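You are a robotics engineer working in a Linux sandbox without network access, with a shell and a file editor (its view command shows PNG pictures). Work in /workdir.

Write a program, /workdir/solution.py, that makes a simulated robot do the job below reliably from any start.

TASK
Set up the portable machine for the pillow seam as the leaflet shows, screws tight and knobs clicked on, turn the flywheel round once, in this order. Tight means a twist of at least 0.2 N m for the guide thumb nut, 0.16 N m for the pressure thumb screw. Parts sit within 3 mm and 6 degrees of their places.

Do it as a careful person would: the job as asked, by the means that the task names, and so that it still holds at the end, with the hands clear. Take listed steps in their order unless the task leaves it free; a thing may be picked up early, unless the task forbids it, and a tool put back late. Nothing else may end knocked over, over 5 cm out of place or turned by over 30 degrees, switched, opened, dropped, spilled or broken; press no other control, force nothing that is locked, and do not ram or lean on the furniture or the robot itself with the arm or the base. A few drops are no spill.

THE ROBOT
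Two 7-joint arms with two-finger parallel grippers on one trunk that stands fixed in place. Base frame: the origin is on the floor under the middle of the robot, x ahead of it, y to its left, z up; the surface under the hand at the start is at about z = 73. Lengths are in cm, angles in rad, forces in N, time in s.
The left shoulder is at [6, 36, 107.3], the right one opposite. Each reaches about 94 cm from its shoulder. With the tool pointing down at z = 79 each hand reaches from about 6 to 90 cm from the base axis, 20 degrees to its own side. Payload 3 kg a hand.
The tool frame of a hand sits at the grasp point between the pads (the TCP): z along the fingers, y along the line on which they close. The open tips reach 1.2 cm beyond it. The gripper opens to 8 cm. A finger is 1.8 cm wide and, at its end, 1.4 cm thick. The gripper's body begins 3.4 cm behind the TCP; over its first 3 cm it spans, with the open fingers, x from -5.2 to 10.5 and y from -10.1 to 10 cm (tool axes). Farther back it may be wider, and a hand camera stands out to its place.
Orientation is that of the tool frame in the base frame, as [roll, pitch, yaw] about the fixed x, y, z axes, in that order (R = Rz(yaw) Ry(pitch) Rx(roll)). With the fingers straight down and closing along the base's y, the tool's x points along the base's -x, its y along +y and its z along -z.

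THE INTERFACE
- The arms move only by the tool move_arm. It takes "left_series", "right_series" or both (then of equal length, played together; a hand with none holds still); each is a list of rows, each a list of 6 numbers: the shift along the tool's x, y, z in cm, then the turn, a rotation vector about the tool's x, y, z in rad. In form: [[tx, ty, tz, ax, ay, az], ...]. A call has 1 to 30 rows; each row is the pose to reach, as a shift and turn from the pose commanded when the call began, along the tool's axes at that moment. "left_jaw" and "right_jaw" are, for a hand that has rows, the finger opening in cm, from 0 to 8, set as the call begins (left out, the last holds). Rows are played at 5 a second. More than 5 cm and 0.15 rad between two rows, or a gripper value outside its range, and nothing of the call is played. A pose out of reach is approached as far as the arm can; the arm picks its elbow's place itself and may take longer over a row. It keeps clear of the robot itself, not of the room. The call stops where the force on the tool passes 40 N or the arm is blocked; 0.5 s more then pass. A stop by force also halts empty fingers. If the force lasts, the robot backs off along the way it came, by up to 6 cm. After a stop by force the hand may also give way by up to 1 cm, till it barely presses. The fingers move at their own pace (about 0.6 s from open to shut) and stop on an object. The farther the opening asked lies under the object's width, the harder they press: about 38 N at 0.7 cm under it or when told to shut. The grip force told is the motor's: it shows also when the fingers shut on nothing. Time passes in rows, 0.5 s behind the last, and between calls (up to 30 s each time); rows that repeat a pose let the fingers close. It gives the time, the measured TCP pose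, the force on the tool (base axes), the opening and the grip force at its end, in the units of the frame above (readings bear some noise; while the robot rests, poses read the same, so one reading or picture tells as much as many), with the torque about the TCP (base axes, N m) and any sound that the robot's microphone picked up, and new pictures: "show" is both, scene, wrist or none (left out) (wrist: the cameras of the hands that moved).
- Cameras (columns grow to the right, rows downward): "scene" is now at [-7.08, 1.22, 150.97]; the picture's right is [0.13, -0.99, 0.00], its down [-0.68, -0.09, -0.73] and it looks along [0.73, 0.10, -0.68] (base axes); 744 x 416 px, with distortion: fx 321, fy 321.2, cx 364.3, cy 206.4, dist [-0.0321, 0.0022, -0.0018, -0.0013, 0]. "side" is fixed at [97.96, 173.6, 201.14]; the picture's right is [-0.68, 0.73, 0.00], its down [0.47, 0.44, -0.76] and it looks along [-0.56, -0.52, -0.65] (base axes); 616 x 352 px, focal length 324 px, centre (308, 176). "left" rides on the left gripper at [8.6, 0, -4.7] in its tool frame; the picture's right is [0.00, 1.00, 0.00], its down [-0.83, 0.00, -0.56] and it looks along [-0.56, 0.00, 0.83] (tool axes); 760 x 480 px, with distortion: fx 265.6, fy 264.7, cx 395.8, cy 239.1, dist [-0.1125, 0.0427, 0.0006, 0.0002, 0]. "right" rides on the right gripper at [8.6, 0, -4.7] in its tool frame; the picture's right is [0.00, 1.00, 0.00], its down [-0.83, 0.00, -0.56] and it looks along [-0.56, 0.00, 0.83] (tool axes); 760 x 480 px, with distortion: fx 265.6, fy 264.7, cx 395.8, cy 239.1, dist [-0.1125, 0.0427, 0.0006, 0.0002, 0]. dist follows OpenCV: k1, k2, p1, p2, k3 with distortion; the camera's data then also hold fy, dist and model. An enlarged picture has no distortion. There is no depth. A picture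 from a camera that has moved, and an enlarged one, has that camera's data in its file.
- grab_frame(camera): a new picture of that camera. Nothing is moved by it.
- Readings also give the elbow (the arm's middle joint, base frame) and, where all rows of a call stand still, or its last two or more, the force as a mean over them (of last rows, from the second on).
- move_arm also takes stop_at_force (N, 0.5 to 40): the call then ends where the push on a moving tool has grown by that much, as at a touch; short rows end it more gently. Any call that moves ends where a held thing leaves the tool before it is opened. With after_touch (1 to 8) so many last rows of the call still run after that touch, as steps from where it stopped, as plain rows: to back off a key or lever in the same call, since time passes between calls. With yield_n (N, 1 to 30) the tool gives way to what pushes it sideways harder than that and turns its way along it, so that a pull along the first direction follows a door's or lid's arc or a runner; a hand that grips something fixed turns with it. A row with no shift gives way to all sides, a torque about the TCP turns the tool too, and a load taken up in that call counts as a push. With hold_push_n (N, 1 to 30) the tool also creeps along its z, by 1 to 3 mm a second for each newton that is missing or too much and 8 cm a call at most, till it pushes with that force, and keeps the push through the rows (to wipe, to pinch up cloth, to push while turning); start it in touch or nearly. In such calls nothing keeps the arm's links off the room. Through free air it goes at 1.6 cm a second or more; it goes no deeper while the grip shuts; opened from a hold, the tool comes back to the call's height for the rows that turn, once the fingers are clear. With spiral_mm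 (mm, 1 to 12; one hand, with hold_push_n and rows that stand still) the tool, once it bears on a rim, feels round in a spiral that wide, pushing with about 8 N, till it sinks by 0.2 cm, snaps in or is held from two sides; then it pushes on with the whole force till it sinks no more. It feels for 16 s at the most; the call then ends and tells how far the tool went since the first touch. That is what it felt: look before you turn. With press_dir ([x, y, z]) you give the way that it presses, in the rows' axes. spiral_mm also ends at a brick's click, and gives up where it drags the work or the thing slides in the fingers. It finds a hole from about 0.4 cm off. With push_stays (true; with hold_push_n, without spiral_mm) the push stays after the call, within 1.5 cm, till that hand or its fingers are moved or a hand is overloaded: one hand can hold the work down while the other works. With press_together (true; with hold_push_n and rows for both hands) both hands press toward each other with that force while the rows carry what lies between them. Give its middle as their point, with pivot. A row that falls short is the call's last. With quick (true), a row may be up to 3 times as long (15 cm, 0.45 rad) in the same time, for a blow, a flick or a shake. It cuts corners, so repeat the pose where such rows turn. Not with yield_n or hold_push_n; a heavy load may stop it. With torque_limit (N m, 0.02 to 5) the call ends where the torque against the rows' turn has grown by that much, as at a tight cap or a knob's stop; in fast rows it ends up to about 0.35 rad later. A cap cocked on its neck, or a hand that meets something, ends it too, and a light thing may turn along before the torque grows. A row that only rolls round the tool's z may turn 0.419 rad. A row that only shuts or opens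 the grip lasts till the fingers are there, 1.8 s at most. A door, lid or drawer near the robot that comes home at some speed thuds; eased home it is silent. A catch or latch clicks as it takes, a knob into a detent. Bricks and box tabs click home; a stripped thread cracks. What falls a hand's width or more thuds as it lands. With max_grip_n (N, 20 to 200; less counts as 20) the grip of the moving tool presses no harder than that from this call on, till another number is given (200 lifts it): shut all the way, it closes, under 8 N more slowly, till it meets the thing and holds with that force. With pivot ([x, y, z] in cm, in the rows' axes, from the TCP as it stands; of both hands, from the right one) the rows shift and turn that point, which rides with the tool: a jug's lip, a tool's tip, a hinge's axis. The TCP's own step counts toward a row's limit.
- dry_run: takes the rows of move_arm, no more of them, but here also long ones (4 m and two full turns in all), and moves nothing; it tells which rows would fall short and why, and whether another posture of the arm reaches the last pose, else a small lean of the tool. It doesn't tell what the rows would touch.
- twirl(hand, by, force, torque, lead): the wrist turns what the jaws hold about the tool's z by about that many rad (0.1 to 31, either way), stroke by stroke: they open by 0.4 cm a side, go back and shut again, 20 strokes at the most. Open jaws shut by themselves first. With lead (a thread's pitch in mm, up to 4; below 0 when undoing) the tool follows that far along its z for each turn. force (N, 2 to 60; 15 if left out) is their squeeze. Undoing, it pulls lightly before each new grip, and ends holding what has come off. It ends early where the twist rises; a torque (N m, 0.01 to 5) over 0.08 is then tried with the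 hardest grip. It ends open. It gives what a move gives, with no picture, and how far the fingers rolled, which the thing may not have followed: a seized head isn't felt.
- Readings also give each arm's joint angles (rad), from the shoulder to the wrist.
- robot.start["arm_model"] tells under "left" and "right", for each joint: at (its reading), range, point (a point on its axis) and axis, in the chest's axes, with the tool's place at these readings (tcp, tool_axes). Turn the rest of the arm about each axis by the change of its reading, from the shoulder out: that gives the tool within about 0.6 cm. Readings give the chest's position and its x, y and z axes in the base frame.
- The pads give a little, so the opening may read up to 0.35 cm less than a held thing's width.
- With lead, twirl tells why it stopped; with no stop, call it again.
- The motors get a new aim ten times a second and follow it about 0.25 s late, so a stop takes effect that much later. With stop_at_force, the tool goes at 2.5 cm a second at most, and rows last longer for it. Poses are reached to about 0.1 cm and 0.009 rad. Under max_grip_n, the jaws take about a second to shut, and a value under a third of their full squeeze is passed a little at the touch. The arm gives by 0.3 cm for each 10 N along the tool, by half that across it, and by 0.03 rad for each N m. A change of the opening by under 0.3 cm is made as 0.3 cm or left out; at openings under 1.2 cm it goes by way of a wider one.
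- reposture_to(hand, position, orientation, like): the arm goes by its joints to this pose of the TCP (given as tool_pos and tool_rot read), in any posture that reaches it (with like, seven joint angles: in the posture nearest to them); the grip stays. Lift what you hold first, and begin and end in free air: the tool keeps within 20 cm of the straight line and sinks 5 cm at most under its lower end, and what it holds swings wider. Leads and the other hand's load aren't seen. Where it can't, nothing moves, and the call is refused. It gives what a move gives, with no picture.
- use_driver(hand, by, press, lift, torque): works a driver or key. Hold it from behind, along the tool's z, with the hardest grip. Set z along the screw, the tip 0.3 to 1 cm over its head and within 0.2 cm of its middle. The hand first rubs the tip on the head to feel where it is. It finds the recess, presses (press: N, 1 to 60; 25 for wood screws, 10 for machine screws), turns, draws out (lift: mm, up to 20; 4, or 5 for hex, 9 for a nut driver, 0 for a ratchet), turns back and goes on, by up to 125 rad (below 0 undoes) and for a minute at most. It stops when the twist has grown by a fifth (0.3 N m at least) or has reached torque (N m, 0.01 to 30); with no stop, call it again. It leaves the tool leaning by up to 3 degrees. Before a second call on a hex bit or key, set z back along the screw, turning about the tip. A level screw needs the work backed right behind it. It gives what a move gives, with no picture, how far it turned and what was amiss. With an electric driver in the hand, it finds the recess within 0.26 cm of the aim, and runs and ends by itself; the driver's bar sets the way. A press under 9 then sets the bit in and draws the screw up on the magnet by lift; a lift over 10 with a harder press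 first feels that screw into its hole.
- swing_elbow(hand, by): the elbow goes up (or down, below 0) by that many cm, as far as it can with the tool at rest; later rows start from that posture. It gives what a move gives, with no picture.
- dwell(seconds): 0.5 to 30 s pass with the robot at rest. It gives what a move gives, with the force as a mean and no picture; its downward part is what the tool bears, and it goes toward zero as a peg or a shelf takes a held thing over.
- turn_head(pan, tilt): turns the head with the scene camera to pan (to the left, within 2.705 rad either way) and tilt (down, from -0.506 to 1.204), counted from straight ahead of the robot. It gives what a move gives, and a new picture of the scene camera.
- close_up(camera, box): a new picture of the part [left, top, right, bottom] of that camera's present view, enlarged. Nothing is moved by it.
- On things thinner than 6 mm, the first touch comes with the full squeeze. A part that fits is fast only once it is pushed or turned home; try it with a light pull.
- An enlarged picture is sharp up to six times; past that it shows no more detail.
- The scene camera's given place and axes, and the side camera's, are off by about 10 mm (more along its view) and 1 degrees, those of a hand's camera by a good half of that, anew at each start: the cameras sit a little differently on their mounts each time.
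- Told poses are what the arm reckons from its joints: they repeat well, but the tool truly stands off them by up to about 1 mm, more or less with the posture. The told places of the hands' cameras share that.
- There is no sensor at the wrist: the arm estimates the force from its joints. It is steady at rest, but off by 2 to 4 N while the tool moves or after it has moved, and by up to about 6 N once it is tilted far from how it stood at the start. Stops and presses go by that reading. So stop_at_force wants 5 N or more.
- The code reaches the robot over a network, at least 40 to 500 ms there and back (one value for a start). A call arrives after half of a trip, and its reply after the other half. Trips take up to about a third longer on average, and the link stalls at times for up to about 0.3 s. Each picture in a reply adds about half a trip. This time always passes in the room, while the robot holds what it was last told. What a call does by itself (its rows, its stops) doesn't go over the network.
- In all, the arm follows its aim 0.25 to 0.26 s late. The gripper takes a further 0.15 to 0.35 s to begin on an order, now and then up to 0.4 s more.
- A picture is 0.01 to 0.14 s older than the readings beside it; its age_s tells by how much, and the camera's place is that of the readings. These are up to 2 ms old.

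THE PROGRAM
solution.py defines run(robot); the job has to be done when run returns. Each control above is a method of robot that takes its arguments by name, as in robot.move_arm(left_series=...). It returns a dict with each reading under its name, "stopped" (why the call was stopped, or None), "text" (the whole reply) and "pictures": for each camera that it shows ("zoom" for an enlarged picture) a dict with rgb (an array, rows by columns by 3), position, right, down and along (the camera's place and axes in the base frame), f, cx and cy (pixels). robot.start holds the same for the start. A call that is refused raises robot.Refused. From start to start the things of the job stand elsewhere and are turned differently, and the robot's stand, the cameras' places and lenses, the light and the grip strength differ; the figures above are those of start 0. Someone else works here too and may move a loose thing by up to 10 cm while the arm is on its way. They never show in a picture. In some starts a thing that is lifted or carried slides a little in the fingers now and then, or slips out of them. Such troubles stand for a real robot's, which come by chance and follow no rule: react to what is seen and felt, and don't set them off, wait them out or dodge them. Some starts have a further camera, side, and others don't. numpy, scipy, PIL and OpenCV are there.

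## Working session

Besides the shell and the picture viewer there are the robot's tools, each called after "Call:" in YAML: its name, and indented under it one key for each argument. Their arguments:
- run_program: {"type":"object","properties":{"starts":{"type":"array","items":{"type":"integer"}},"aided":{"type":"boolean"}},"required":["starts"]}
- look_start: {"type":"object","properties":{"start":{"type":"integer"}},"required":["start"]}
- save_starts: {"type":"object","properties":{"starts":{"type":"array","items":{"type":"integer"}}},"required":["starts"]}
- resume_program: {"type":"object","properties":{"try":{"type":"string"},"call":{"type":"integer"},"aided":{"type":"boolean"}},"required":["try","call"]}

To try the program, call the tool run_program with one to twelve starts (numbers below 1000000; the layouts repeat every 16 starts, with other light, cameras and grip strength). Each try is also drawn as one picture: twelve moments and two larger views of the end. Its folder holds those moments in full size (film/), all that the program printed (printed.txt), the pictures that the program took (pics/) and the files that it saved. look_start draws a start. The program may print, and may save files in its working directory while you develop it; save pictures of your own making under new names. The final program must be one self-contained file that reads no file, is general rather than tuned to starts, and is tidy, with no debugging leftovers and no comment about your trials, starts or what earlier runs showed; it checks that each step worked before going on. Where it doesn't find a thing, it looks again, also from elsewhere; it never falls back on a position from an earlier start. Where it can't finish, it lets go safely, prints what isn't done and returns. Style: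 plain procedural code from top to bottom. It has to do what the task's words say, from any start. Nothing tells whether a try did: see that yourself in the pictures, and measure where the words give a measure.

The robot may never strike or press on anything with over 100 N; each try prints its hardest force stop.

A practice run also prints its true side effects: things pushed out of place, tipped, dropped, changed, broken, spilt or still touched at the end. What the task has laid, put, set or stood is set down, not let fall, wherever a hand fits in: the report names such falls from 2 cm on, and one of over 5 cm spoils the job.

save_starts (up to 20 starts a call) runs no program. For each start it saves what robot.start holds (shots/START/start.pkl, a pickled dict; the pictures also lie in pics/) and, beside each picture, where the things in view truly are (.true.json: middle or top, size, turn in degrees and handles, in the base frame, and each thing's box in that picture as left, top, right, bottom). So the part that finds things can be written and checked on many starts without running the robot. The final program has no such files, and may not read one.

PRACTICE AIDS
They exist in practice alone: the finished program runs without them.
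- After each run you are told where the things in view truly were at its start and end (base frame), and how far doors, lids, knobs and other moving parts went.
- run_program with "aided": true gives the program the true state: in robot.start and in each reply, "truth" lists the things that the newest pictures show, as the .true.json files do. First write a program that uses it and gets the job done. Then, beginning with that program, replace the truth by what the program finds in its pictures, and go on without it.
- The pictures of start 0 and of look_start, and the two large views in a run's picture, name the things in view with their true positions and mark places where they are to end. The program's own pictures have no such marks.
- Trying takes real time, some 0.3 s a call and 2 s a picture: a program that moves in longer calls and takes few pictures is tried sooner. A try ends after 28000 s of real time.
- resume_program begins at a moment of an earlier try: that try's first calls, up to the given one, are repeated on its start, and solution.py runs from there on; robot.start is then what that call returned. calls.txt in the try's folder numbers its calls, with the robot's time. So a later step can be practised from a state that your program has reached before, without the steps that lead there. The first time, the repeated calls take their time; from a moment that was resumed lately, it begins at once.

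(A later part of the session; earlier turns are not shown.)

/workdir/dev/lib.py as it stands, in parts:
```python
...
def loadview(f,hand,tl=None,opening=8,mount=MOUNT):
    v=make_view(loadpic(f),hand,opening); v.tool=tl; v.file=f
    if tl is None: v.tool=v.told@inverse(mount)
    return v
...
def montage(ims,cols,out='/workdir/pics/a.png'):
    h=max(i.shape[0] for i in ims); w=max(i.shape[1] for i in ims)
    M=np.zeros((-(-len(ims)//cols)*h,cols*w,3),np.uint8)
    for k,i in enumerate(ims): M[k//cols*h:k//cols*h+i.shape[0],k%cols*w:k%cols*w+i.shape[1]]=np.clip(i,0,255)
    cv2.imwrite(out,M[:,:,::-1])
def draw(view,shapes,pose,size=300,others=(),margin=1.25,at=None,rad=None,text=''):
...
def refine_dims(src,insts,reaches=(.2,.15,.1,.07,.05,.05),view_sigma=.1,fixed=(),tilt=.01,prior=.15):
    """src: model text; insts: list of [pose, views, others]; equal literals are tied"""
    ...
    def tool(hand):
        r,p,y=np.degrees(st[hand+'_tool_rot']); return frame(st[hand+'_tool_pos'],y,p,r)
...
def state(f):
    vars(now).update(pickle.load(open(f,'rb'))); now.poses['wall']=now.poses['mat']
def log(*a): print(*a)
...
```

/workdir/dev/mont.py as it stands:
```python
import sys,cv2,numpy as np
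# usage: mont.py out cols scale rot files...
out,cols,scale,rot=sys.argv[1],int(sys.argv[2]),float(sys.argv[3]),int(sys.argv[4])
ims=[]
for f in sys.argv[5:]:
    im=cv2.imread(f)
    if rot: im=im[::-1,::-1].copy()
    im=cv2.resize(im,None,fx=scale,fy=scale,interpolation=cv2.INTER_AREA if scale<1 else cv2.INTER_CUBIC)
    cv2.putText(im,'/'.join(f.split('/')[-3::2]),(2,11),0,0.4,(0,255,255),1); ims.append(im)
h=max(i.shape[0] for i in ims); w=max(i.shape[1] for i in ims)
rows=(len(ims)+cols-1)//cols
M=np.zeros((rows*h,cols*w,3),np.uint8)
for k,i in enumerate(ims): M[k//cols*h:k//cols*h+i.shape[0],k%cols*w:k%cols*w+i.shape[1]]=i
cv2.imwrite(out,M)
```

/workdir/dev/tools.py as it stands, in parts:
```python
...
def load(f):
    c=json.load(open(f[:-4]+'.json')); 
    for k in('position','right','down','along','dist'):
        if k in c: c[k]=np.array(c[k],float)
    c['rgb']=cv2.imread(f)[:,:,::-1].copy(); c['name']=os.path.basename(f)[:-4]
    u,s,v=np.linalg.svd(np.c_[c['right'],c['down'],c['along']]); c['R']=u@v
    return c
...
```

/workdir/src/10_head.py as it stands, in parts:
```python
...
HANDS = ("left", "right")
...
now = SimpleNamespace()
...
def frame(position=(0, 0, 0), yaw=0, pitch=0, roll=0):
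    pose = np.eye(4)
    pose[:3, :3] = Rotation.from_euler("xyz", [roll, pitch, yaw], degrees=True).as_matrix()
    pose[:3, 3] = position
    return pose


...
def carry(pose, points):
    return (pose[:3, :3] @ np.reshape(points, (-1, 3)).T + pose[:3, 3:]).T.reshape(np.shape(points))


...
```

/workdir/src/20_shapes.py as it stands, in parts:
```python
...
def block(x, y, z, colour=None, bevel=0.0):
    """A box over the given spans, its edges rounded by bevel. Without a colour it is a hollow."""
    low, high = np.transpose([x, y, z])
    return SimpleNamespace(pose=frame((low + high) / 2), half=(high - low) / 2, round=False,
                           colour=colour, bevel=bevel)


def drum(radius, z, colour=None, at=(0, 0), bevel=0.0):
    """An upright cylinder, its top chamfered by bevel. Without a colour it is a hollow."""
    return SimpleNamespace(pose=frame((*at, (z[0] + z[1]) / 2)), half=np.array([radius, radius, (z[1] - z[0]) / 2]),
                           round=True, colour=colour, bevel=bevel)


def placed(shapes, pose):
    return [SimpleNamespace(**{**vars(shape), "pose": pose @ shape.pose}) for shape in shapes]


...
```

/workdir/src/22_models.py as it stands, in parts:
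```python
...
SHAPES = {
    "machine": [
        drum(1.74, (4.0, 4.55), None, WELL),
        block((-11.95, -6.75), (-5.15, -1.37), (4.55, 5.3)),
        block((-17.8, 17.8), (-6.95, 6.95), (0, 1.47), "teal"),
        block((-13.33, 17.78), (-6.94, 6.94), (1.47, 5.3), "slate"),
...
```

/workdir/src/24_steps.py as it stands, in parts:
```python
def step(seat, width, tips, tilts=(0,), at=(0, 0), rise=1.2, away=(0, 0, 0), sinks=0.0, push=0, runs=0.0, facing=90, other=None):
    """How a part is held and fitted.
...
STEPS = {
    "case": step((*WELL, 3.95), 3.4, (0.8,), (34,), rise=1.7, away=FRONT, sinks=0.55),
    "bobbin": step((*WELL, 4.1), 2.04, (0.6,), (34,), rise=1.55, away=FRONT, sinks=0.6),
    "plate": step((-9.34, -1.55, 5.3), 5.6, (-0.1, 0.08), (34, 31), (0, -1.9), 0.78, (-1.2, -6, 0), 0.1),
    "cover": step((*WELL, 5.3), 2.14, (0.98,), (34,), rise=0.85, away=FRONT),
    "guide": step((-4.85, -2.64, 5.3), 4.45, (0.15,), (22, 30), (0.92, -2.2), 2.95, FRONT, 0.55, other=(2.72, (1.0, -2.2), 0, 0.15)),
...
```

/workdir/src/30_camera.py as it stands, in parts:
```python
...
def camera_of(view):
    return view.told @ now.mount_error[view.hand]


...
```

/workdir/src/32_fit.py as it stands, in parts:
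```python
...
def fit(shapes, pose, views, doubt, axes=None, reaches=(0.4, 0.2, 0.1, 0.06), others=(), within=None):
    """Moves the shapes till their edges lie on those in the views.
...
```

```bash
cd /workdir; cat src/30_camera.py src/32_fit.py; sed -n 1,94p src/34_find.py
```

```text
# ---------------------------------------------------------------- cameras

def make_view(picture, hand, opening):
    """A picture without distortion, with the told pose of its camera."""
    lens = np.array([[picture["f"], 0, picture["cx"]],
                     [0, picture.get("fy", picture["f"]), picture["cy"]], [0, 0, 1]])
    image = picture["rgb"]
    if "dist" in picture:
        image = cv2.undistort(image, lens, np.array(picture["dist"]))
    told = frame(picture["position"])
    told[:3, :3] = Rotation.from_matrix(np.c_[picture["right"], picture["down"], picture["along"]]).as_matrix()
    return SimpleNamespace(image=image, lens=lens, told=told, hand=hand, opening=opening, load=[])


def camera_of(view):
    return view.told @ now.mount_error[view.hand]


def project(view, points):
    seen = carry(view.lens @ inverse(camera_of(view))[:3], points)
    return seen[..., :2] / np.maximum(seen[..., 2:], 1e-3)


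def sample(image, pixels):
    """Image values at an array of pixel places; zero outside the image."""
    flat = np.clip(pixels, -9, 9999).reshape(-1, 2).astype(np.float32)
    table = np.resize(flat, (len(flat) // 1000 + 1, 1000, 2))
    values = cv2.remap(image, table, None, cv2.INTER_LINEAR).reshape((-1,) + image.shape[2:])
    return values[:len(flat)].reshape(pixels.shape[:-1] + image.shape[2:])


def matched_rays(stations):
    """Pairs of rays to the same spot. A station is a list of views from one place."""
    sift, features, pairs = cv2.SIFT_create(1200, contrastThreshold=0.02), [], []
    for views in stations:
        rays, looks = [], []
        for view in views:
            spots, look = sift.detectAndCompute(cv2.cvtColor(view.image, cv2.COLOR_RGB2GRAY), None)
            if spots:
                pixels = np.array([(spot.pt[0] - 0.25, spot.pt[1] - 0.25, 1) for spot in spots])
                rays.append(unit(pixels @ np.linalg.inv(view.lens).T))
                looks.append(look)
        features.append((views[0].told, np.vstack(rays), np.vstack(looks)))
    for (told_a, rays_a, looks_a), (told_b, rays_b, looks_b) in combinations(features, 2):
        found = [best for best, second in cv2.BFMatcher().knnMatch(looks_a, looks_b, k=2)
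                 if best.distance < 0.75 * second.distance]
        a, b = rays_a[[m.queryIdx for m in found]], rays_b[[m.trainIdx for m in found]]
        moving = length(a - b) > 0.01
        pairs.append((told_a, told_b, a[moving], b[moving]))
    return pairs


def meet_rays(pairs, mount_error):
    """By what angle each pair of rays misses each other, and where they come closest."""
    misses, spots = [], []
    for told_a, told_b, a, b in pairs:
        first, second = told_a @ mount_error, told_b @ mount_error
        a, b, base = a @ first[:3, :3].T, b @ second[:3, :3].T, second[:3, 3] - first[:3, 3]
        across = np.cross(a, b)
        far_a, far_b = (np.sum(np.cross(base, ray) * across, 1) / length(across) ** 2 for ray in (b, a))
        sound = (np.minimum(far_a, far_b) > 8) & (np.maximum(far_a, far_b) < 90) & (length(across) > 0.15)
        misses.append(np.where(sound, unit(across) @ base / np.hypot(far_a, far_b), 1))
        spots.append(first[:3, 3] + a * far_a[:, None])
    return np.concatenate(misses), np.vstack(spots)


def calibrate(hand, stations):
    """Finds how the camera sits on its mount, and returns the spots that it saw in the room."""
    pairs, twist = matched_rays(stations), np.zeros(6)
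    for tolerance in (0.01, 0.003, 0.001, 0.0005):
        twist = least_squares(lambda t: meet_rays(pairs, from_twist(t))[0], twist, loss="arctan",
                              f_scale=2 * tolerance, x_scale=[1, 1, 1, 0.03, 0.03, 0.03], max_nfev=40).x
    misses, spots = meet_rays(pairs, from_twist(twist))
    now.mount_error[hand] = from_twist(twist)
    return spots[abs(misses) < 0.0015]


def centre_tool(hand, views):
    """Shifts the tool frame sideways to the plane in which the two open fingers mirror each other."""
    def shades(points):
        return np.median([tones(view, carry(view.tool, points))[:, 2] for view in views], 0)

    finger = np.array(list(product([0.5], views[0].opening / 2 + np.arange(-0.8, 2.2, 0.04), np.arange(-0.6, 1.8, 0.08))))
    shift = max(np.arange(-0.2, 0.2, 0.01),
                key=lambda y: np.corrcoef(shades(finger + (0, y, 0)), shades(finger * (1, -1, 1) + (0, y, 0)))[0, 1])
    log("centre", hand, "%.2f" % shift)  # DEBUG
    now.tool_error[hand] = frame((0, shift, 0))
    note_readings(now.readings)
# ---------------------------------------------------------------- fitting shapes to pictures

def outline(view, edges, pose):
    """Points of the edges as this view sees them, with their directions."""
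    points, along, radius = carry(pose, edges[:, :3]), edges[:, 3:6] @ pose[:3, :3].T, edges[:, 6:]
    aside = np.cross(along, camera_of(view)[:3, 3] - points)
    near = np.minimum(abs(radius) / (length(aside)[:, None] + 1e-9), 1)
    aside = unit(aside)
    return points + radius * np.sqrt(1 - near ** 2) * aside + abs(radius) * near * np.cross(aside, along), along


def edge_offsets(view, points, along, reach):
    """For each point: the way across its edge, how far that way the picture's edge lies, and how clear it is."""
    across = unit(np.cross(along, points - camera_of(view)[:3, 3]))
    pixel = np.median(length(points - camera_of(view)[:3, 3])) / view.lens[0, 0]
    reach = max(reach, 2.5 * pixel)
    steps = np.arange(-np.ceil(reach / pixel) - 3, np.ceil(reach / pixel) + 3.1, 0.5) * pixel
    strip = (points[:, None, None] + across[:, None, None] * steps[:, None, None]
             + along[:, None, None] * pixel * np.arange(-3, 3.1, 1.5)[:, None])
    profile = sample(view.image, project(view, strip)).astype(np.float32).mean(2)
    slope = length(cv2.GaussianBlur(profile[:, 4:] - profile[:, :-4], (7, 1), 1.3))
    before, peak, after, steps = slope[:, :-2], slope[:, 1:-1], slope[:, 2:], steps[3:-3]
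    clearness = peak ** 2 / (peak ** 2 + 9 ** 2) * ((peak >= before) & (peak > after))
    best = np.arange(len(points)), np.argmax(clearness * peak ** 0.25 * np.exp(-(steps / reach) ** 2), 1)
    finer = (before[best] - after[best]) / np.minimum(before[best] - 2 * peak[best] + after[best], -1e-6)
    return across, steps[best[1]] + np.clip(finer, -1, 1) * pixel / 4, clearness[best], pixel


def fit(shapes, pose, views, doubt, axes=None, reaches=(0.4, 0.2, 0.1, 0.06), others=(), within=None):
    """Moves the shapes till their edges lie on those in the views.

    doubt says how far pose may be off (three shifts, three turns) in the frame axes. within keeps to the edges
    that near to its origin. Returns the pose and the share of the edges in sight that were found.
    """
    edges, axes = edges_of(shapes), pose if axes is None else axes
    if within:
        edges = edges[length(carry(pose, edges[:, :3]) - axes[:3, 3]) < within]
    stiffness, twist, share = 1 / np.r_[doubt[:3], np.radians(doubt[3:])] ** 2, np.zeros(6), 0
    for reach in reaches:
        seen = None
        for _ in range(3):
            trial = axes @ from_twist(twist) @ inverse(axes) @ pose
            outlines = [outline(view, edges, trial) for view in views]
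            seen = seen or [in_sight(view, points, placed(shapes, trial) + list(others))
                            for view, (points, _) in zip(views, outlines)]
            rows = []
            for view, (points, along), keep in zip(views, outlines, seen):
                if keep.any():
                    across, offset, clearness, pixel = edge_offsets(view, points[keep], along[keep], reach)
                    across, lever = across @ axes[:3, :3], carry(inverse(axes), points[keep]) - twist[:3]
                    broadside = length(np.cross(along[keep], unit(points[keep] - camera_of(view)[:3, 3])))
                    rows.append(np.c_[across, np.cross(lever, across), offset, clearness, broadside, np.full(keep.sum(), pixel)])
            if not rows:
                return pose, 0
            rows = np.vstack(rows)
            effect, (offset, clearness, broadside, pixel), change = rows[:, :6], rows[:, 6:].T, np.zeros(6)
            for slack in reach * np.array([1, 0.5, 0.3, 0.25]):
                weight = clearness * broadside ** 2 / (slack ** 2 + (offset - effect @ change) ** 2) / 8
                change = np.linalg.solve(effect.T @ (effect * weight[:, None]) + np.diag(stiffness),
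                                         effect.T @ (weight * offset) - stiffness * twist)
            twist += change
            share = np.sum(clearness * (abs(offset) < np.maximum(reach / 2, 1.5 * pixel))) / max(len(rows), 30)
    return axes @ from_twist(twist) @ inverse(axes) @ pose, share


# ---------------------------------------------------------------- finding things

BENCH = (25, 115), (-70, 95)     # the spans of x and y that are searched
FLAT = (0.6, 0.6, 0.2, 0.01, 0.01, 10)     # the doubt about a part whose lean is known


def solids(name):
    return [shape for shape in SHAPES[name] if shape.colour]


def is_round(name):
    return all(shape.round for shape in SHAPES[name])


@cache
def skin(name, spacing=0.4):
    return np.vstack([skin_of(shape, spacing) for shape in solids(name)])


def middle(name):
    return (skin(name).min(0) + skin(name).max(0)) / 2


def known_shapes(*but):
    return [shape for name, pose in now.poses.items() if name not in but + ("mat",)
            for shape in placed(SHAPES[name], pose)]


def tones(view, points):
    red, green, blue = np.log(sample(view.image, project(view, points)).T.astype(np.float32) + 12)
    tone = np.stack([red - green, blue - green, (red + green + blue) / 3], -1) - now.wood[view.hand]
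    glare = np.minimum(green, blue + 0.1) > np.log(255)
    return np.where(glare[:, None], COLOURS["white"][:3], tone)


def likeness(tone, colours):
    return np.max([np.exp(-length((tone - COLOURS[c][:3]) / COLOURS[c][3:]) ** 3 / 2) for c in colours], 0)


def balance_colours(hand, views):
    """Takes the warmest of the common colours on the table for its wood."""
    table = np.array(list(product(range(45, 100), range(-50, 65), [now.table])))
    tone = np.vstack([tones(view, table[in_sight(view, table, [])]) for view in views])
    warmth = tone[:, 0] - tone[:, 1]
    now.wood[hand] = now.wood[hand] + np.median(tone[warmth > np.percentile(warmth, 90) - 0.15], 0)


def colour_map(colours, height, views, places, hiders):
    """How well the views agree that each place, at this height, has one of the colours."""
    points = np.c_[places.reshape(-1, 2), np.broadcast_to(now.table + height, places.shape[:2]).ravel()]
    votes, voters = np.zeros(len(points)), np.full(len(points), 0.2)
    for view in views:
        seen = in_sight(view, points, hiders)
        weight = unit(camera_of(view)[:3, 3] - points[seen])[:, 2] ** 2
        votes[seen] += weight * likeness(tones(view, points[seen]), colours)
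        voters[seen] += weight
    return (votes / voters).reshape(places.shape[:2]).astype(np.float32)


def likely_poses(footprint, turns, votes, places, count):
    """The best places and turns for a footprint (points in the plane) on a colour map, each with its score."""
    pitch = places[1, 0, 0] - places[0, 0, 0]
    size = int((length(footprint).max() + 1.5) / pitch)
    found = []
    for yaw in turns:
        cells = np.round(carry(frame(yaw=yaw), np.pad(footprint, ((0, 0), (0, 1)))) / pitch).astype(int) + size
        inner = np.zeros((2 * size + 1, 2 * size + 1), np.float32)
        inner[cells[:, 0], cells[:, 1]] = 1
        inner = cv2.morphologyEx(inner, cv2.MORPH_CLOSE, np.ones((3, 3)))
        border = cv2.dilate(inner, np.ones((7, 7))) - inner
        score = cv2.filter2D(votes, -1, inner / inner.sum() - 0.8 * border / border.sum(), borderType=cv2.BORDER_CONSTANT)
        peaks = np.argwhere((score == cv2.dilate(score, np.ones((7, 7)))) & (score > 0.1))
        found += [(score[i, j], yaw, places[i, j]) for i, j in peaks]
    best = []
    for score, yaw, place in sorted(found, key=lambda entry: -entry[0]):
        if len(best) < count and all(length(place - p) > 1.5 or 25 < abs(yaw - y) < 335 for _, y, p in best):
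            best.append((score, yaw, place))
    return [(score, frame((*place, now.table), yaw)) for score, yaw, place in best]


def grid(x, y, pitch):
    return np.stack(np.meshgrid(np.arange(*x, pitch), np.arange(*y, pitch), indexing="ij"), -1)


def find_large(name, views):
    """Finds the mat, a tray, the basket or the machine by the colour of its top, then by its edges."""
    colours, top, height, turns = {
        "mat": (["mat"], 0, 0, range(-20, 21, 2)),
        "machine": (["slate"], 3, 4, range(0, 360, 3)),
        "wide tray": (["beige", "slate", "steel", "olive", "sky", "black"], 0, 1, range(-30, 31, 2)),
        "narrow tray": (["beige"], 0, 1, range(-30, 31, 2)),
        "basket": (["brown", "fabric"], 0, 5.5, range(-45, 45, 3))}[name]
    places, others = grid(*BENCH, 0.5), known_shapes(name)
    votes = colour_map(colours, height, views, places, others) * (on_bench(places) if "mat" in now.poses else 1)
```

```bash
cd /workdir; python3 dev/mont.py /tmp/m.png 3 0.7 0 runs/032_start100/k715_19[234]_machine.jpg runs/032_start118/k676_189_machine.jpg runs/032_start118/k734_20[56]_machine.jpg; cat src/20_shapes.py | sed -n 1,115p; ls runs/032_start100/pics | tail -5; cat dev/lib.py
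```

```text
# ---------------------------------------------------------------- shapes

def block(x, y, z, colour=None, bevel=0.0):
    """A box over the given spans, its edges rounded by bevel. Without a colour it is a hollow."""
    low, high = np.transpose([x, y, z])
    return SimpleNamespace(pose=frame((low + high) / 2), half=(high - low) / 2, round=False,
                           colour=colour, bevel=bevel)


def drum(radius, z, colour=None, at=(0, 0), bevel=0.0):
    """An upright cylinder, its top chamfered by bevel. Without a colour it is a hollow."""
    return SimpleNamespace(pose=frame((*at, (z[0] + z[1]) / 2)), half=np.array([radius, radius, (z[1] - z[0]) / 2]),
                           round=True, colour=colour, bevel=bevel)


def placed(shapes, pose):
    return [SimpleNamespace(**{**vars(shape), "pose": pose @ shape.pose}) for shape in shapes]


def spread(span, spacing, least=1, most=999):
    """Evenly spaced fractions between -1 and 1 for a line of this span."""
    count = int(np.clip(np.ceil(span / spacing), least, most))
    return (np.arange(count) + 0.5) * 2 / count - 1


def edges_of(shapes, spacing=0.15):
    """Rows of point, direction and radius. With a radius, the edge is the outline of a rod round that point."""
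    rows = []
    for shape in shapes:
        half, bevel, local = shape.half, shape.bevel, []
        if shape.round:
            for radius, z in [(half[0], -half[2]), (half[0] - bevel, half[2]), (half[0], half[2] - bevel)][:2 + int(bevel > 0.12)]:
                local += [(radius * np.cos(a), radius * np.sin(a), z, -np.sin(a), np.cos(a), 0, 0)
                          for a in np.pi * spread(6 * radius, spacing, 16, 60)]
            if shape.colour and half[2] > 0.15:
                local += [(0, 0, t * (half[2] - bevel / 2) - bevel / 2, 0, 0, 1, side * half[0])
                          for t in spread(2 * half[2], spacing, 8, 30) for side in (-1, 1)]
        else:
            for axis, a, b in product(range(3 if shape.colour else 2), (-1, 1), (-1, 1)):
                local += [(*np.roll([t, a, b], axis) * (half - bevel), *np.eye(3)[axis], radius)
                          for t in spread(2 * half[axis], spacing / 2, 1, 40) for radius in dict.fromkeys([bevel, -bevel])]
        local = np.array(local, float)
        rows.append(np.c_[carry(shape.pose, local[:, :3]), local[:, 3:6] @ shape.pose[:3, :3].T, local[:, 6]])
    return np.vstack(rows)


def skin_of(shape, spacing):
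    """Points all over a shape's surface."""
    axes = [np.linspace(-1, 1, int(np.ceil(2 * half / spacing)) + 1) for half in shape.half]
    points = np.stack(np.meshgrid(*axes), -1).reshape(-1, 3)
    points = points[abs(points).max(1) > 0.999]
    if shape.round:
        points[:, :2] = unit(points[:, :2]) * abs(points[:, :2]).max(1, keepdims=True)
    return carry(shape.pose, points * shape.half)


def distance_to(shape, points):
    """Distance of points from a shape; below zero inside it."""
    local = carry(inverse(shape.pose), points)
    beyond = abs(local) - shape.half
    if shape.round:
        beyond = np.stack([length(local[..., :2]) - shape.half[0], beyond[..., 2]], -1)
    return length(np.maximum(beyond, 0)) + np.minimum(beyond.max(-1), 0)


def ray_span(shape, points, eye, grown):
    """How far from each point its ray to the eye enters and leaves the shape."""
    back = inverse(shape.pose)
    start, half = carry(back, points), np.maximum(shape.half + grown, 1e-3)
    way = unit(carry(back, eye) - start) + 1e-9
    centre, width = -start / way, half / abs(way)
    enter, leave = (centre - width).max(1), np.minimum((centre + width).min(1), length(eye - points))
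    if shape.round:
        a, b = np.sum(way[:, :2] ** 2, 1), np.sum(way[:, :2] * start[:, :2], 1)
        root = np.sqrt(np.maximum(b * b - a * (np.sum(start[:, :2] ** 2, 1) - half[0] ** 2), 0))
        enter, leave = np.maximum(enter, (-b - root) / a), np.minimum(leave, (-b + root) / a)
    return enter, leave


def in_sight(view, points, shapes):
    """Which points show in the view, hidden neither by the shapes nor by the hand."""
    pixels, eye = project(view, points), camera_of(view)[:3, 3]
    seen = np.all((pixels > 4) & (pixels < np.array(view.image.shape[1::-1]) - 5), 1)
    if not seen.any():
        return seen
    points, start, clear = points[seen], np.zeros(seen.sum()), np.ones(seen.sum(), bool)
    shapes = shapes + placed(hand_shapes(view.opening)[:7] + view.load, view.tool)
    aside = length(np.cross([shape.pose[:3, 3] - eye for shape in shapes], unit(points.mean(0) - eye)))
    near = aside - length([shape.half for shape in shapes]) < length(points - points.mean(0)).max()
    for shape in sorted(compress(shapes, near), key=lambda shape: bool(shape.colour)):
        if shape.colour:
            enter, leave = ray_span(shape, points, eye, -0.02 - 0.3 * shape.bevel * (not shape.round))
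            clear &= leave <= np.maximum(enter, start)
        else:
            enter, leave = ray_span(shape, points, eye, 0.02)
            start = np.where((enter < start + 0.01) & (leave > np.maximum(enter, start)), leave, start)
    seen[seen] = clear
    return seen


@cache
def hand_shapes(opening):
    """The gripper in the tool frame: six pieces of the fingers, the body, and what stands out from it."""
    gap = opening / 2
    finger = [block((-0.9, 0.9), (gap, gap + 1.45), (-0.6, 1.2), "black"),
              block((-1.0, 1.0), (gap + 0.1, gap + 2.1), (-1.6, -0.6), "white"),
              block((-1.05, 1.05), (gap + 0.6, gap + 2.7), (-3.4, -1.6), "white")]
    return finger + placed(finger, frame(yaw=180)) + [
        block((-2.1, 2.1), (-10.4, 10.4), (-11, -3.4), "white"),
        block((-5.25, 3.2), (-2.2, 2.2), (-11, -4.6), "black"),
        block((3.2, 10.6), (-1.6, 1.6), (-9.5, -5.0), "black"),
        block((-2.5, 2.5), (-9, 9), (-14.5, -11), "white"),
        drum(4.5, (-17, -11), "white")]


997_zoom.png
998_zoom.json
998_zoom.png
999_zoom.json
999_zoom.png
import os; os.environ["OPENBLAS_NUM_THREADS"]="1"
import glob,json,pickle,os,sys,time
for f in sorted(glob.glob('/workdir/src/*.py')): exec(compile(open(f).read(),f,'exec'))
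np.set_printoptions(precision=3,suppress=True,linewidth=170)
now.mount_error={h:np.eye(4) for h in HANDS}
MOUNT=np.eye(4); MOUNT[:3,:3]=np.c_[[0,1,0],[-.8271,0,-.562],[-.562,0,.8271]]; MOUNT[:3,3]=[8.35,0,-4.55]
def loadpic(f):
    c=json.load(open(f[:-4]+'.json')); c['rgb']=cv2.imread(f)[:,:,::-1].copy(); return c
def loadview(f,hand,tl=None,opening=8,mount=MOUNT):
    v=make_view(loadpic(f),hand,opening); v.tool=tl; v.file=f
    if tl is None: v.tool=v.told@inverse(mount)
    return v
def load_survey(d):
    log=pickle.load(open(d+'/log.pkl','rb'))[0]
    fs=[f for f in sorted(glob.glob(d+'/pics/*.png')) if '/000_' not in f]
    return [[loadview(f,h,t) for f in fs[5*i:5*i+5]] for i,(h,t) in enumerate(log)]
SURVEYS={0:'runs/015_start0',**{s:'runs/016_start%d'%s for s in(1,3,6,9,10,13)}}
AB={'portable machine':'machine','bobbin case':'case','wound bobbin':'bobbin','throat plate':'plate','bobbin cover':'cover','half-inch edge guide':'guide','guide thumb nut':'nut','bed extension':'extension','width knob':'width knob','tension knob':'tension knob','pressure thumb screw':'screw','spare bobbin':'spare bobbin','spool holder pin':'pin','spool felt':'felt','top spool':'spool','spool cap':'cap'}
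def truth(s):
    th={}
    for f in glob.glob(f'/workdir/shots/{s%16}/pics/*.true.json'):
        for t in json.load(open(f))['things']: th[AB[t['name']]]=t
    return th
def montage(ims,cols,out='/workdir/pics/a.png'):
    h=max(i.shape[0] for i in ims); w=max(i.shape[1] for i in ims)
    M=np.zeros((-(-len(ims)//cols)*h,cols*w,3),np.uint8)
    for k,i in enumerate(ims): M[k//cols*h:k//cols*h+i.shape[0],k%cols*w:k%cols*w+i.shape[1]]=np.clip(i,0,255)
    cv2.imwrite(out,M[:,:,::-1])
def draw(view,shapes,pose,size=300,others=(),margin=1.25,at=None,rad=None,text=''):
    p,a=outline(view,edges_of(shapes),pose); k=in_sight(view,p,placed(shapes,pose)+list(others)); uv=project(view,p)
    if at is None: c=(uv.min(0)+uv.max(0))/2; r=(uv.max(0)-uv.min(0)).max()/2*margin
    else: c=project(view,np.array(at)); r=rad*view.lens[0,0]/carry(inverse(camera_of(view)),at)[2]
    s=-size/2/r; A=np.array([[s,0,size/2-s*c[0]],[0,s,size/2-s*c[1]]])
    im=cv2.warpAffine(view.image,A,(size,size),flags=cv2.INTER_CUBIC)
    for q in uv[k]@A[:,:2].T+A[:,2]:
        q=np.round(q).astype(int)
        if 0<=q.min() and q.max()<size: im[q[1],q[0]]=(255,0,255); 
        if 0<=q.min() and q.max()<size-1: im[q[1]+1,q[0]]=(255,255,0)
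    if text: cv2.putText(im,text,(2,11),0,.38,(255,255,0))
    return im
def true_pose(t): return frame((*t['centre'][:2],t['centre'][2]-t['size'][2]/2),t['yaw'])
def old_views():
    V=[]
    for f in sorted(glob.glob('runs/005_start5/pics/*zoom.png'))[:-4]: V.append(loadview(f,'left'))
    for f in sorted(glob.glob('runs/006_start5/pics/*zoom.png')): V.append(loadview(f,'left' if int(os.path.basename(f)[:3])<38 else 'right'))
    return V
def stations_of(V):
    S=[]
    for v in V:
        if S and length(S[-1][0].told[:3,3]-v.told[:3,3])<.2: S[-1].append(v)
        else: S.append([v])
    return S
import re
def refine_dims(src,insts,reaches=(.2,.15,.1,.07,.05,.05),view_sigma=.1,fixed=(),tilt=.01,prior=.15):
    """src: model text; insts: list of [pose, views, others]; equal literals are tied"""
    names=[n for n in dict.fromkeys(re.findall(r'\d+\.\d+',src)) if n not in fixed]; x0=np.array([float(n) for n in names]); x=x0.copy()
    text=lambda x,f='%.7f': re.sub(r'\d+\.\d+',lambda m:f%x[names.index(m[0])] if m[0] in names else m[0],src)
    nd=len(x); nv=sum(len(i[1]) for i in insts); N=nd+6*len(insts)+3*nv; off=np.zeros((nv,3))
    for reach in reaches:
      for it in range(2):
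        sh=eval(text(x)); E=edges_of(sh,.1); dE=[]
        for k in range(nd):
            for e in(1e-4,-1e-4):
                E2=edges_of(eval(text(x+e*np.eye(nd)[k])),.1)
                if E2.shape==E.shape: dE.append((E2,e)); break
            else: dE.append((E,1))
        H=np.zeros((N,N)); g=np.zeros(N); j=0; res=[]
        for i,(P,vs,others) in enumerate(insts):
            for v in vs:
                Q=shifted(P,off[j]); p,a=outline(v,E,Q); k=in_sight(v,p,placed(sh,Q)+others)
                if k.sum()>5:
                    ac,o,c,px=edge_offsets(v,p[k],a[k],reach)
                    J=np.c_[np.array([np.sum((outline(v,E2[k],Q)[0]-p[k])*ac,1)/e for E2,e in dE]).T,ac,np.cross(p[k]-P[:3,3],ac),ac]
                    w=c/(max(reach/4,px/2)**2+o**2)/8; idx=np.r_[:nd,nd+6*i+np.arange(6),nd+6*len(insts)+3*j+np.arange(3)]
                    H[np.ix_(idx,idx)]+=J.T@(J*w[:,None]); g[idx]+=J.T@(w*o); res.append(c*(abs(o)<max(.03,px)))
                j+=1
        pr=np.r_[np.full(nd,1/prior**2),np.tile([1,1,1,1/tilt**2*100,1/tilt**2*100,1e3],len(insts)),np.full(3*nv,1/view_sigma**2)]
        d=np.linalg.solve(H+np.diag(pr),g-pr*np.r_[x-x0,np.zeros(6*len(insts)),off.ravel()])
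        x+=d[:nd]; off+=d[nd+6*len(insts):].reshape(-1,3)
        for i,I in enumerate(insts):
            t=d[nd+6*i:nd+6*i+6]; P=I[0].copy(); P[:3,:3]=Rotation.from_rotvec(t[3:]).as_matrix()@P[:3,:3]; P[:3,3]+=t[:3]; I[0]=P
    return text(x,'%.2f'),off,np.concatenate(res).mean()
def model_src(n):
    s=open('/workdir/src/22_models.py').read(); i=s.index('"%s": '%n)+len(n)+4
    if s[i]!='[': i=s.index('return ')+7
    j=i;d=0
    while True:
        d+=(s[j]=='[')-(s[j]==']'); j+=1
        if d==0: return s[i:j].replace('colour','"red"')
def setup(s):
    cal=pickle.load(open('/workdir/dev/cal.pkl','rb')); st=load_survey(SURVEYS[s]); now.mount_error=cal[s][0]; now.table=73.; now.poses={}; now.wood={h:np.zeros(3) for h in HANDS}
    wide=[v[0] for v in st]; tiles=sum([v[1:] for v in st],[])
    for h in HANDS: balance_colours(h,[v for v in wide if v.hand==h])
    return wide,tiles,cal[s][1]
def fake_world(s):
    global tool
    st=pickle.load(open('shots/%d/start.pkl'%s,'rb')); T=truth(s); now.table=73.; now.readings=st
    def tool(hand):
        r,p,y=np.degrees(st[hand+'_tool_rot']); return frame(st[hand+'_tool_pos'],y,p,r)
    now.arms={h:read_arm(st,h) for h in HANDS}
    f=np.array(T['felt']['centre'][:2]); f=np.round((f-(66.8,-13.5))/5)*5+(66.8,-13.5); M=frame((*(f+(.7,41)),73))
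    now.poses={'mat':M,'wall':M,'wide tray':M@frame((-4.6,21,0)),'narrow tray':M@frame((-4.6,-45,0)),'basket':M@frame((14,44.7,0)),'leaflet':M@frame((20,-43,0))}
    for n,t in T.items():
        now.poses[n]=true_pose(t)
        if n=='pin' and t['tilt']>45: now.poses[n]=frame(t['centre'],s*67,99)@frame(-middle(n))
    if os.path.exists('dev/poses%d.pkl'%s): now.poses['leaflet']=pickle.load(open('dev/poses%d.pkl'%s,'rb'))['leaflet']
def descr(a):
    T=a.tool; y=np.degrees(np.arctan2(-T[0,1],T[1,1])); t=np.degrees(np.arctan2(-T[2,0],-T[2,2]))
    return '%s(%.0f,%.0f) y%.0f t%.0f m%.1f'%(a.hand[0],T[0,3],T[1,3],y,t,a.merit)
def why(name,T,width,offsets=(),hands=HANDS):
    path=np.array(way_out(T,*offsets)); sh=obstacles(name); print(' room',np.round(hand_room(path,width+SLACK,sh),2).tolist())
    for h in hands:
        q=postures_for(h,path[:1]); print('  ',h,q[0].round(2),end=' ')
        for p in path:
            q,m=solve_arm(h,p[None],q,5); print('%.2f/%.1f'%(m[0],forearm_room(h,q,sh)[0]),end=' ')
        print()
def world(s):
    fake_world(s%16)
    for f in glob.glob('runs/027_start%d/state_machine.pkl'%(s%16)): now.poses['leaflet']=pickle.load(open(f,'rb'))['poses']['leaflet']
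    if s>=16:
        r=np.random.default_rng(s); d=np.r_[57.5+5*r.integers(5),7.5+5*r.integers(5),73]-now.poses['mat'][:3,3]
        now.poses={n:shifted(p,d) for n,p in now.poses.items()}
        if r.random()<.5: now.poses['machine']=now.poses['machine']@frame(yaw=180)
        P=now.poses['pin']
        if P[2,2]<.5:
            for _ in range(30):
                Q=frame(carry(P,middle('pin')),r.uniform(0,360),99)@frame(-middle('pin'))
                if clearance(carry(Q,skin('pin'))[None]+.3*UP,standing(obstacles('pin')))[0]>0: now.poses['pin']=Q; break
def survey_views(run):
    vars(now).update(pickle.load(open(run+'/state_machine.pkl','rb')))
    fs=[f for f in sorted(glob.glob(run+'/pics/*.png')) if '/000_' not in f][:50]
    st=[[loadview(f,HANDS[i>=5],None,8,now.first[HANDS[i>=5]].mount) for f in fs[5*i:5*i+5]] for i in range(10)]
    return [v[0] for v in st],sum([v[1:] for v in st],[])
def run_stations(run):
    """all look_all_round stations of a run, in order"""
    fs=[f for f in sorted(glob.glob(run+'/pics/*.png'),key=lambda f:int(os.path.basename(f).split('_')[0])) if '/000_' not in f]; S=[]
    for i,f in enumerate(fs):
        h=f[:-4].split('_')[-1]
        if h in HANDS and len(fs[i+1:i+5])==4 and all('zoom' in g for g in fs[i+1:i+5]):
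            V=[loadview(g,h,None,8,now.first[h].mount) for g in fs[i:i+5]]
            if length(V[0].told[:3,3]-V[4].told[:3,3])<.3: S.append(V)
    return S
def state(f):
    vars(now).update(pickle.load(open(f,'rb'))); now.poses['wall']=now.poses['mat']
def log(*a): print(*a)
def err(*a): return ''
def keep(*a): pass
```

View /tmp/m.png

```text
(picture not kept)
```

```bash
cd /workdir; sed -n '1,3p;709,716p' runs/032_start100/calls.txt | cut -c1-220; ls runs/032_start100/pics | sed -n '1,14p' | tr '\n' ' '; cat runs/032_start100/pics/200_zoom.json | head -c 600; echo; for s in 97 105 109 114 117 123 124 126; do grep -E "SEATED (width|tension|spare|pin)" runs/032_start$s/log.txt | sed -E 's/.*SEATED ([a-z]+).*true/\1/; s/  +/ /g; s/yaw -?[0-9]+//' | tr '\n' ';'; echo; done
```

```text
1 2.1 s reposture_to
2 4.3 s reposture_to
3 5.5 s dwell
709 1469.2 s move_arm
710 1470.7 s move_arm
711 1471.0 s close_up
712 1472.8 s move_arm
713 1473.2 s close_up
714 1475.8 s move_arm
715 1476.1 s close_up
716 1478.1 s move_arm
000_left.json 000_left.png 000_right.json 000_right.png 000_scene.json 000_scene.png 000_side.json 000_side.png 005_left.json 005_left.png 006_zoom.json 006_zoom.png 007_zoom.json 007_zoom.png {"position": [44.97, 21.94, 113.85], "right": [-0.0009, 1.0, -0.0001], "down": [0.945, 0.0008, 0.3271], "along": [0.3271, 0.0002, -0.945], "f": 599.8, "cx": 12.3, "cy": 586.1, "age_s": 0.036}
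width [-0.04 -0.01 -0. ]  tilt 0;tension [-0.07 0.03 -0. ]  tilt 0;spare [ 0.12 -0.01 -0. ]  tilt 0;pin [ 0.08 -0.29 0.35]  tilt 6;
width [ 0.01 0. -0. ]  tilt 0;tension [ 0. 0. -0.]  tilt 0;spare [ 0.12 -0. -0. ]  tilt 0;pin [ 0. -0. 0.05]  tilt 1;
width [ 0. -0.03 -0. ]  tilt 0;tension [-0.03 -0.08 -0. ]  tilt 0;spare [ 0.18 0.12 -0. ]  tilt 0;pin [ 0.07 -1.02 0.25]  tilt 16;
width [ 0.01 0. -0. ]  tilt 0;tension [ 0. 0. -0.]  tilt 0;spare [ 0.12 -0.1 -0. ]  tilt 0;pin [ 0. -0.4 0.15]  tilt 6;
width [ 0.02 -0.04 -0. ]  tilt 0;tension [-0.08 -0.1 -0. ]  tilt 0;spare [ 0.21 -0.06 -0. ]  tilt 0;pin [ 0.03 -0.18 0.05]  tilt 3;
width [-0.02 0.03 -0. ]  tilt 0;tension [-0.03 0.03 -0. ]  tilt 0;spare [ 0.09 -0.04 -0. ]  tilt 0;pin [-0.03 0.04 0.05]  tilt 0;
width [ 0.02 -0.02 -0. ]  tilt 0;tension [ 0. 0.03 -0. ]  tilt 0;spare [ 0.14 0.04 -0. ]  tilt 0;pin [-0.06 -0.07 0.05]  tilt 1;
width [ 0.03 0.02 -0. ]  tilt 0;tension [ 0.05 -0.01 -0. ]  tilt 0;spare [ 0.18 0.13 -0. ]  tilt 0;pin [0. 0.02 0.05]  tilt 0;
```

```bash
cd /workdir; cat >> dev/lib.py <<'EOF'
def pic_of(run):
    n=4; M={}
    for l in open(run+'/calls.txt'):
        w=l.split()
        if w[3] in('close_up','grab_frame','turn_head'): n+=1; M[int(w[0])]=glob.glob(run+'/pics/%03d_*.png'%n)[0]
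    return M
def seat_views(run,step):
    """(views while lining up, hand, state) of the first go at a step"""
    L=open(run+'/log.txt').read().split('===== ')
    part=[p for p in L if p.startswith(step+'\n')]
    if not part: return None
    state(run+'/state_%s.pkl'%step.replace(' ','')); M=pic_of(run); V=[]; hand=None
    for l in part[0].splitlines():
        m=re.match(r'\[(\d+) \d+s\] (.*)',l)
        if not m: continue
        c,t=int(m[1]),m[2]
        if t.startswith('plan'): hand={'l':'left','r':'right'}[re.findall(r' ([lr])\(',t)[-1]]
        if t.startswith('machine 0'):
            v=loadview(M[c],hand,None,STEPS[step].width,now.first[hand].mount); v.tool=v.tool@now.tool_error[hand]; v.line=t
            v.load=placed([drum(STEPS[step].width/2+.2,(-1.2,1.9),'white')],frame()); V.append(v)
        if V and (t.startswith(('lowered','SETBACK'))): break
    return V
EOF
cat > dev/t_head.py <<'EOF'
exec(open('dev/lib.py').read())
ims=[]
for s in (100,105,118,123,126,114):
    run='runs/032_start%d'%s; V=seat_views(run,'screw'); P0=pickle.load(open(run+'/state_tensionknob.pkl','rb'))['poses']['machine']
    ims.append(draw(V[0],SHAPES['machine'],P0,520,at=carry(P0,(-10,1.9,20)),rad=4.2,text=str(s)))
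montage(ims,3)
EOF
python3 dev/t_head.py
```

```text
Traceback (most recent call last):
  File "/workdir/dev/t_head.py", line 4, in <module>
    run='runs/032_start%d'%s; V=seat_views(run,'screw'); P0=pickle.load(open(run+'/state_tensionknob.pkl','rb'))['poses']['machine']
                                ~~~~~~~~~~^^^^^^^^^^^^^
  File "<string>", line 159, in seat_views
  File "<string>", line 152, in pic_of
IndexError: list index out of range
```

View /workdir/pics/a.png

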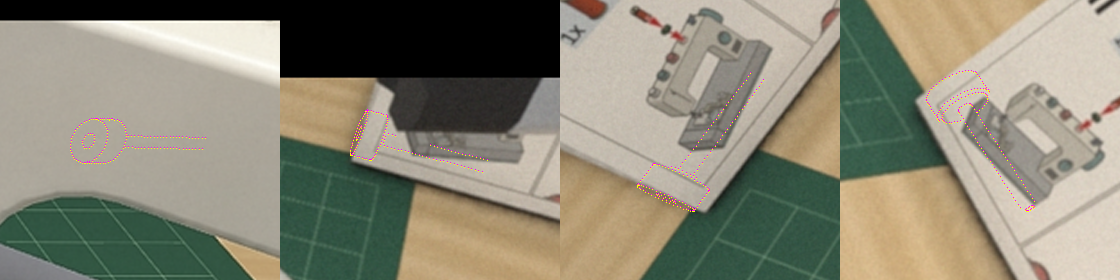

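```bash
cd /workdir; ls runs/032_start100/pics/*.png | sed 's/.*\///' | sort -n | sed -n '5,24p' | tr '\n' ' '; head -16 runs/032_start100/calls.txt | tr '\n' ';'; ls runs/032_start100/pics/71*.png
```

```text
005_left.png 006_zoom.png 007_zoom.png 008_zoom.png 009_zoom.png 013_left.png 014_zoom.png 015_zoom.png 016_zoom.png 017_zoom.png 021_left.png 022_zoom.png 023_zoom.png 024_zoom.png 025_zoom.png 029_left.png 030_zoom.png 031_zoom.png 032_zoom.png 033_zoom.png 1 2.1 s reposture_to;2 4.3 s reposture_to;3 5.5 s dwell;4 5.9 s grab_frame;5 6.4 s close_up;6 6.8 s close_up;7 7.2 s close_up;8 7.6 s close_up;9 10.4 s reposture_to;10 11.7 s dwell;11 12.0 s grab_frame;12 12.5 s close_up;13 12.9 s close_up;14 13.3 s close_up;15 13.8 s close_up;16 16.7 s reposture_to;runs/032_start100/pics/713_zoom.png
runs/032_start100/pics/715_zoom.png
runs/032_start100/pics/717_zoom.png
```

```bash
cd /workdir; python3 - <<'EOF'
s=open('dev/lib.py').read()
i=s.index('def pic_of'); j=s.index('def seat_views')
s=s[:i]+'''def pic_of(run):
    fs=[f for f in sorted(glob.glob(run+'/pics/*.png'),key=lambda f:int(os.path.basename(f).split('_')[0])) if '/000_' not in f]
    return dict(zip([int(l.split()[0]) for l in open(run+'/calls.txt') if l.split()[3:4] and l.split()[3] in('close_up','grab_frame','turn_head')],fs))
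'''+s[j:]
open('dev/lib.py','w').write(s)
EOF
python3 dev/t_head.py && echo ok
```

```text
ok
```

View /workdir/pics/a.png

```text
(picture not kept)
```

```bash
cd /workdir; cat > dev/t_head.py <<'EOF'
exec(open('dev/lib.py').read())
RUNS=(97,100,105,109,114,117,118,123,124,126)
src='''[block((-10.301, 15.301), (-1.20, 4.98), (15.4, 20.5), "white", 0.35),
        block((-12.30, -6.65), (-1.20, 4.98), (11.4, 18.501), "white", 0.35),
        block((10.85, 17.30), (-1.20, 4.98), (4.0, 18.501), "white", 0.35),
        *placed([drum(2.01, (-2.8, 2.8), "white")], frame((2.01-12.30, 1.9, 20.5-2.01), roll=90)),
        *placed([drum(2.02, (-2.8, 2.8), "white")], frame((17.30-2.02, 1.9, 20.5-2.02), roll=90)),
        *placed([drum(3.15, (-1.21, 1.15), "teal", bevel=0.46)], frame((19.25,1.9,16.80), pitch=90)),
        drum(0.40, (20.5, 21.75), "steel", (-9.9,1.9), 0.13),
        drum(0.33, (20.5, 21.40), "steel", (-4.1,1.9), 0.125),
        drum(0.33, (20.5, 21.40), "steel", (1.9,1.9), 0.125),
        drum(0.331, (20.5, 21.401), "steel", (8.3,1.9), 0.126),
        drum(0.25, (20.83, 22.45), "steel", (14.7,1.9), 0.10),
        drum(0.80, (20.5, 20.83), "steel", (14.7,1.9)),
        drum(0.43, (20.5, 21.80), "slate", (16.36, 2.90), 0.03)]'''
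I=[]
for s in RUNS:
    run='runs/032_start%d'%s; P0=pickle.load(open(run+'/state_tensionknob.pkl','rb'))['poses']['machine']
    for st in ('width knob','tension knob','screw','spare bobbin','pin'):
        V=seat_views(run,st)
        if not V: continue
        V=V[:3]
        if st=='pin': V=V[:2]
        for v in V: v.told=camera_of(v)
        now.mount_error={h:np.eye(4) for h in HANDS}
        oth=[sh for n in now.fitted for sh in placed(SHAPES[n],now.poses[n])]
        P=fit(eval(src),P0,V,(.3,.3,.1,.05,.05,.5),P0@frame(STEPS[st].seat),(.4,.25,.12),oth,9)[0]
        I.append([P,V,oth,s,st])
pickle.dump(I,open('/tmp/top.pkl','wb'))
J=[i[:3] for i in I]
t,off,r=refine_dims(src,J,reaches=(.25,.15,.1,.06),view_sigma=.02,fixed=('10.301','15.301','15.4','20.5','11.4','18.501','4.0','2.8','1.9','9.9','4.1','8.3','14.7','19.25','0.03'))
print(t,r)
sh=eval(t); ims=[]
for k,i in enumerate(I):
    if (i[3],i[4]) in((118,'screw'),(105,'screw'),(126,'spare bobbin'),(109,'spare bobbin'),(109,'pin'),(97,'tension knob')): ims.append(draw(J[k][1][0],sh,J[k][0],460,J[k][2],at=carry(J[k][0],STEPS[i[4]].seat),rad=4,text=str(i[3:])))
montage(ims,3)
EOF
time python3 dev/t_head.py
```

```text
[block((-10.301, 15.301), (-1.19, 4.91), (15.4, 20.5), "white", 0.30),
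        block((-12.33, -6.61), (-1.19, 4.91), (11.4, 18.501), "white", 0.30),
        block((10.95, 17.30), (-1.19, 4.91), (4.0, 18.501), "white", 0.30),
        *placed([drum(1.51, (-2.8, 2.8), "white")], frame((1.51-12.33, 1.9, 20.5-1.51), roll=90)),
        *placed([drum(1.94, (-2.8, 2.8), "white")], frame((17.30-1.94, 1.9, 20.5-1.94), roll=90)),
        *placed([drum(3.13, (-1.33, 1.14), "teal", bevel=0.47)], frame((19.25,1.9,16.80), pitch=90)),
        drum(0.39, (20.5, 21.63), "steel", (-9.9,1.9), 0.10),
        drum(0.34, (20.5, 21.34), "steel", (-4.1,1.9), 0.12),
        drum(0.34, (20.5, 21.34), "steel", (1.9,1.9), 0.12),
        drum(0.34, (20.5, 21.33), "steel", (8.3,1.9), 0.13),
        drum(0.26, (20.78, 22.39), "steel", (14.7,1.9), 0.09),
        drum(0.84, (20.5, 20.78), "steel", (14.7,1.9)),
        drum(0.43, (20.5, 21.78), "slate", (16.38, 2.87), 0.03)] 0.49516928
real	0m29.295s
user	0m28.399s
sys	0m0.872s
```

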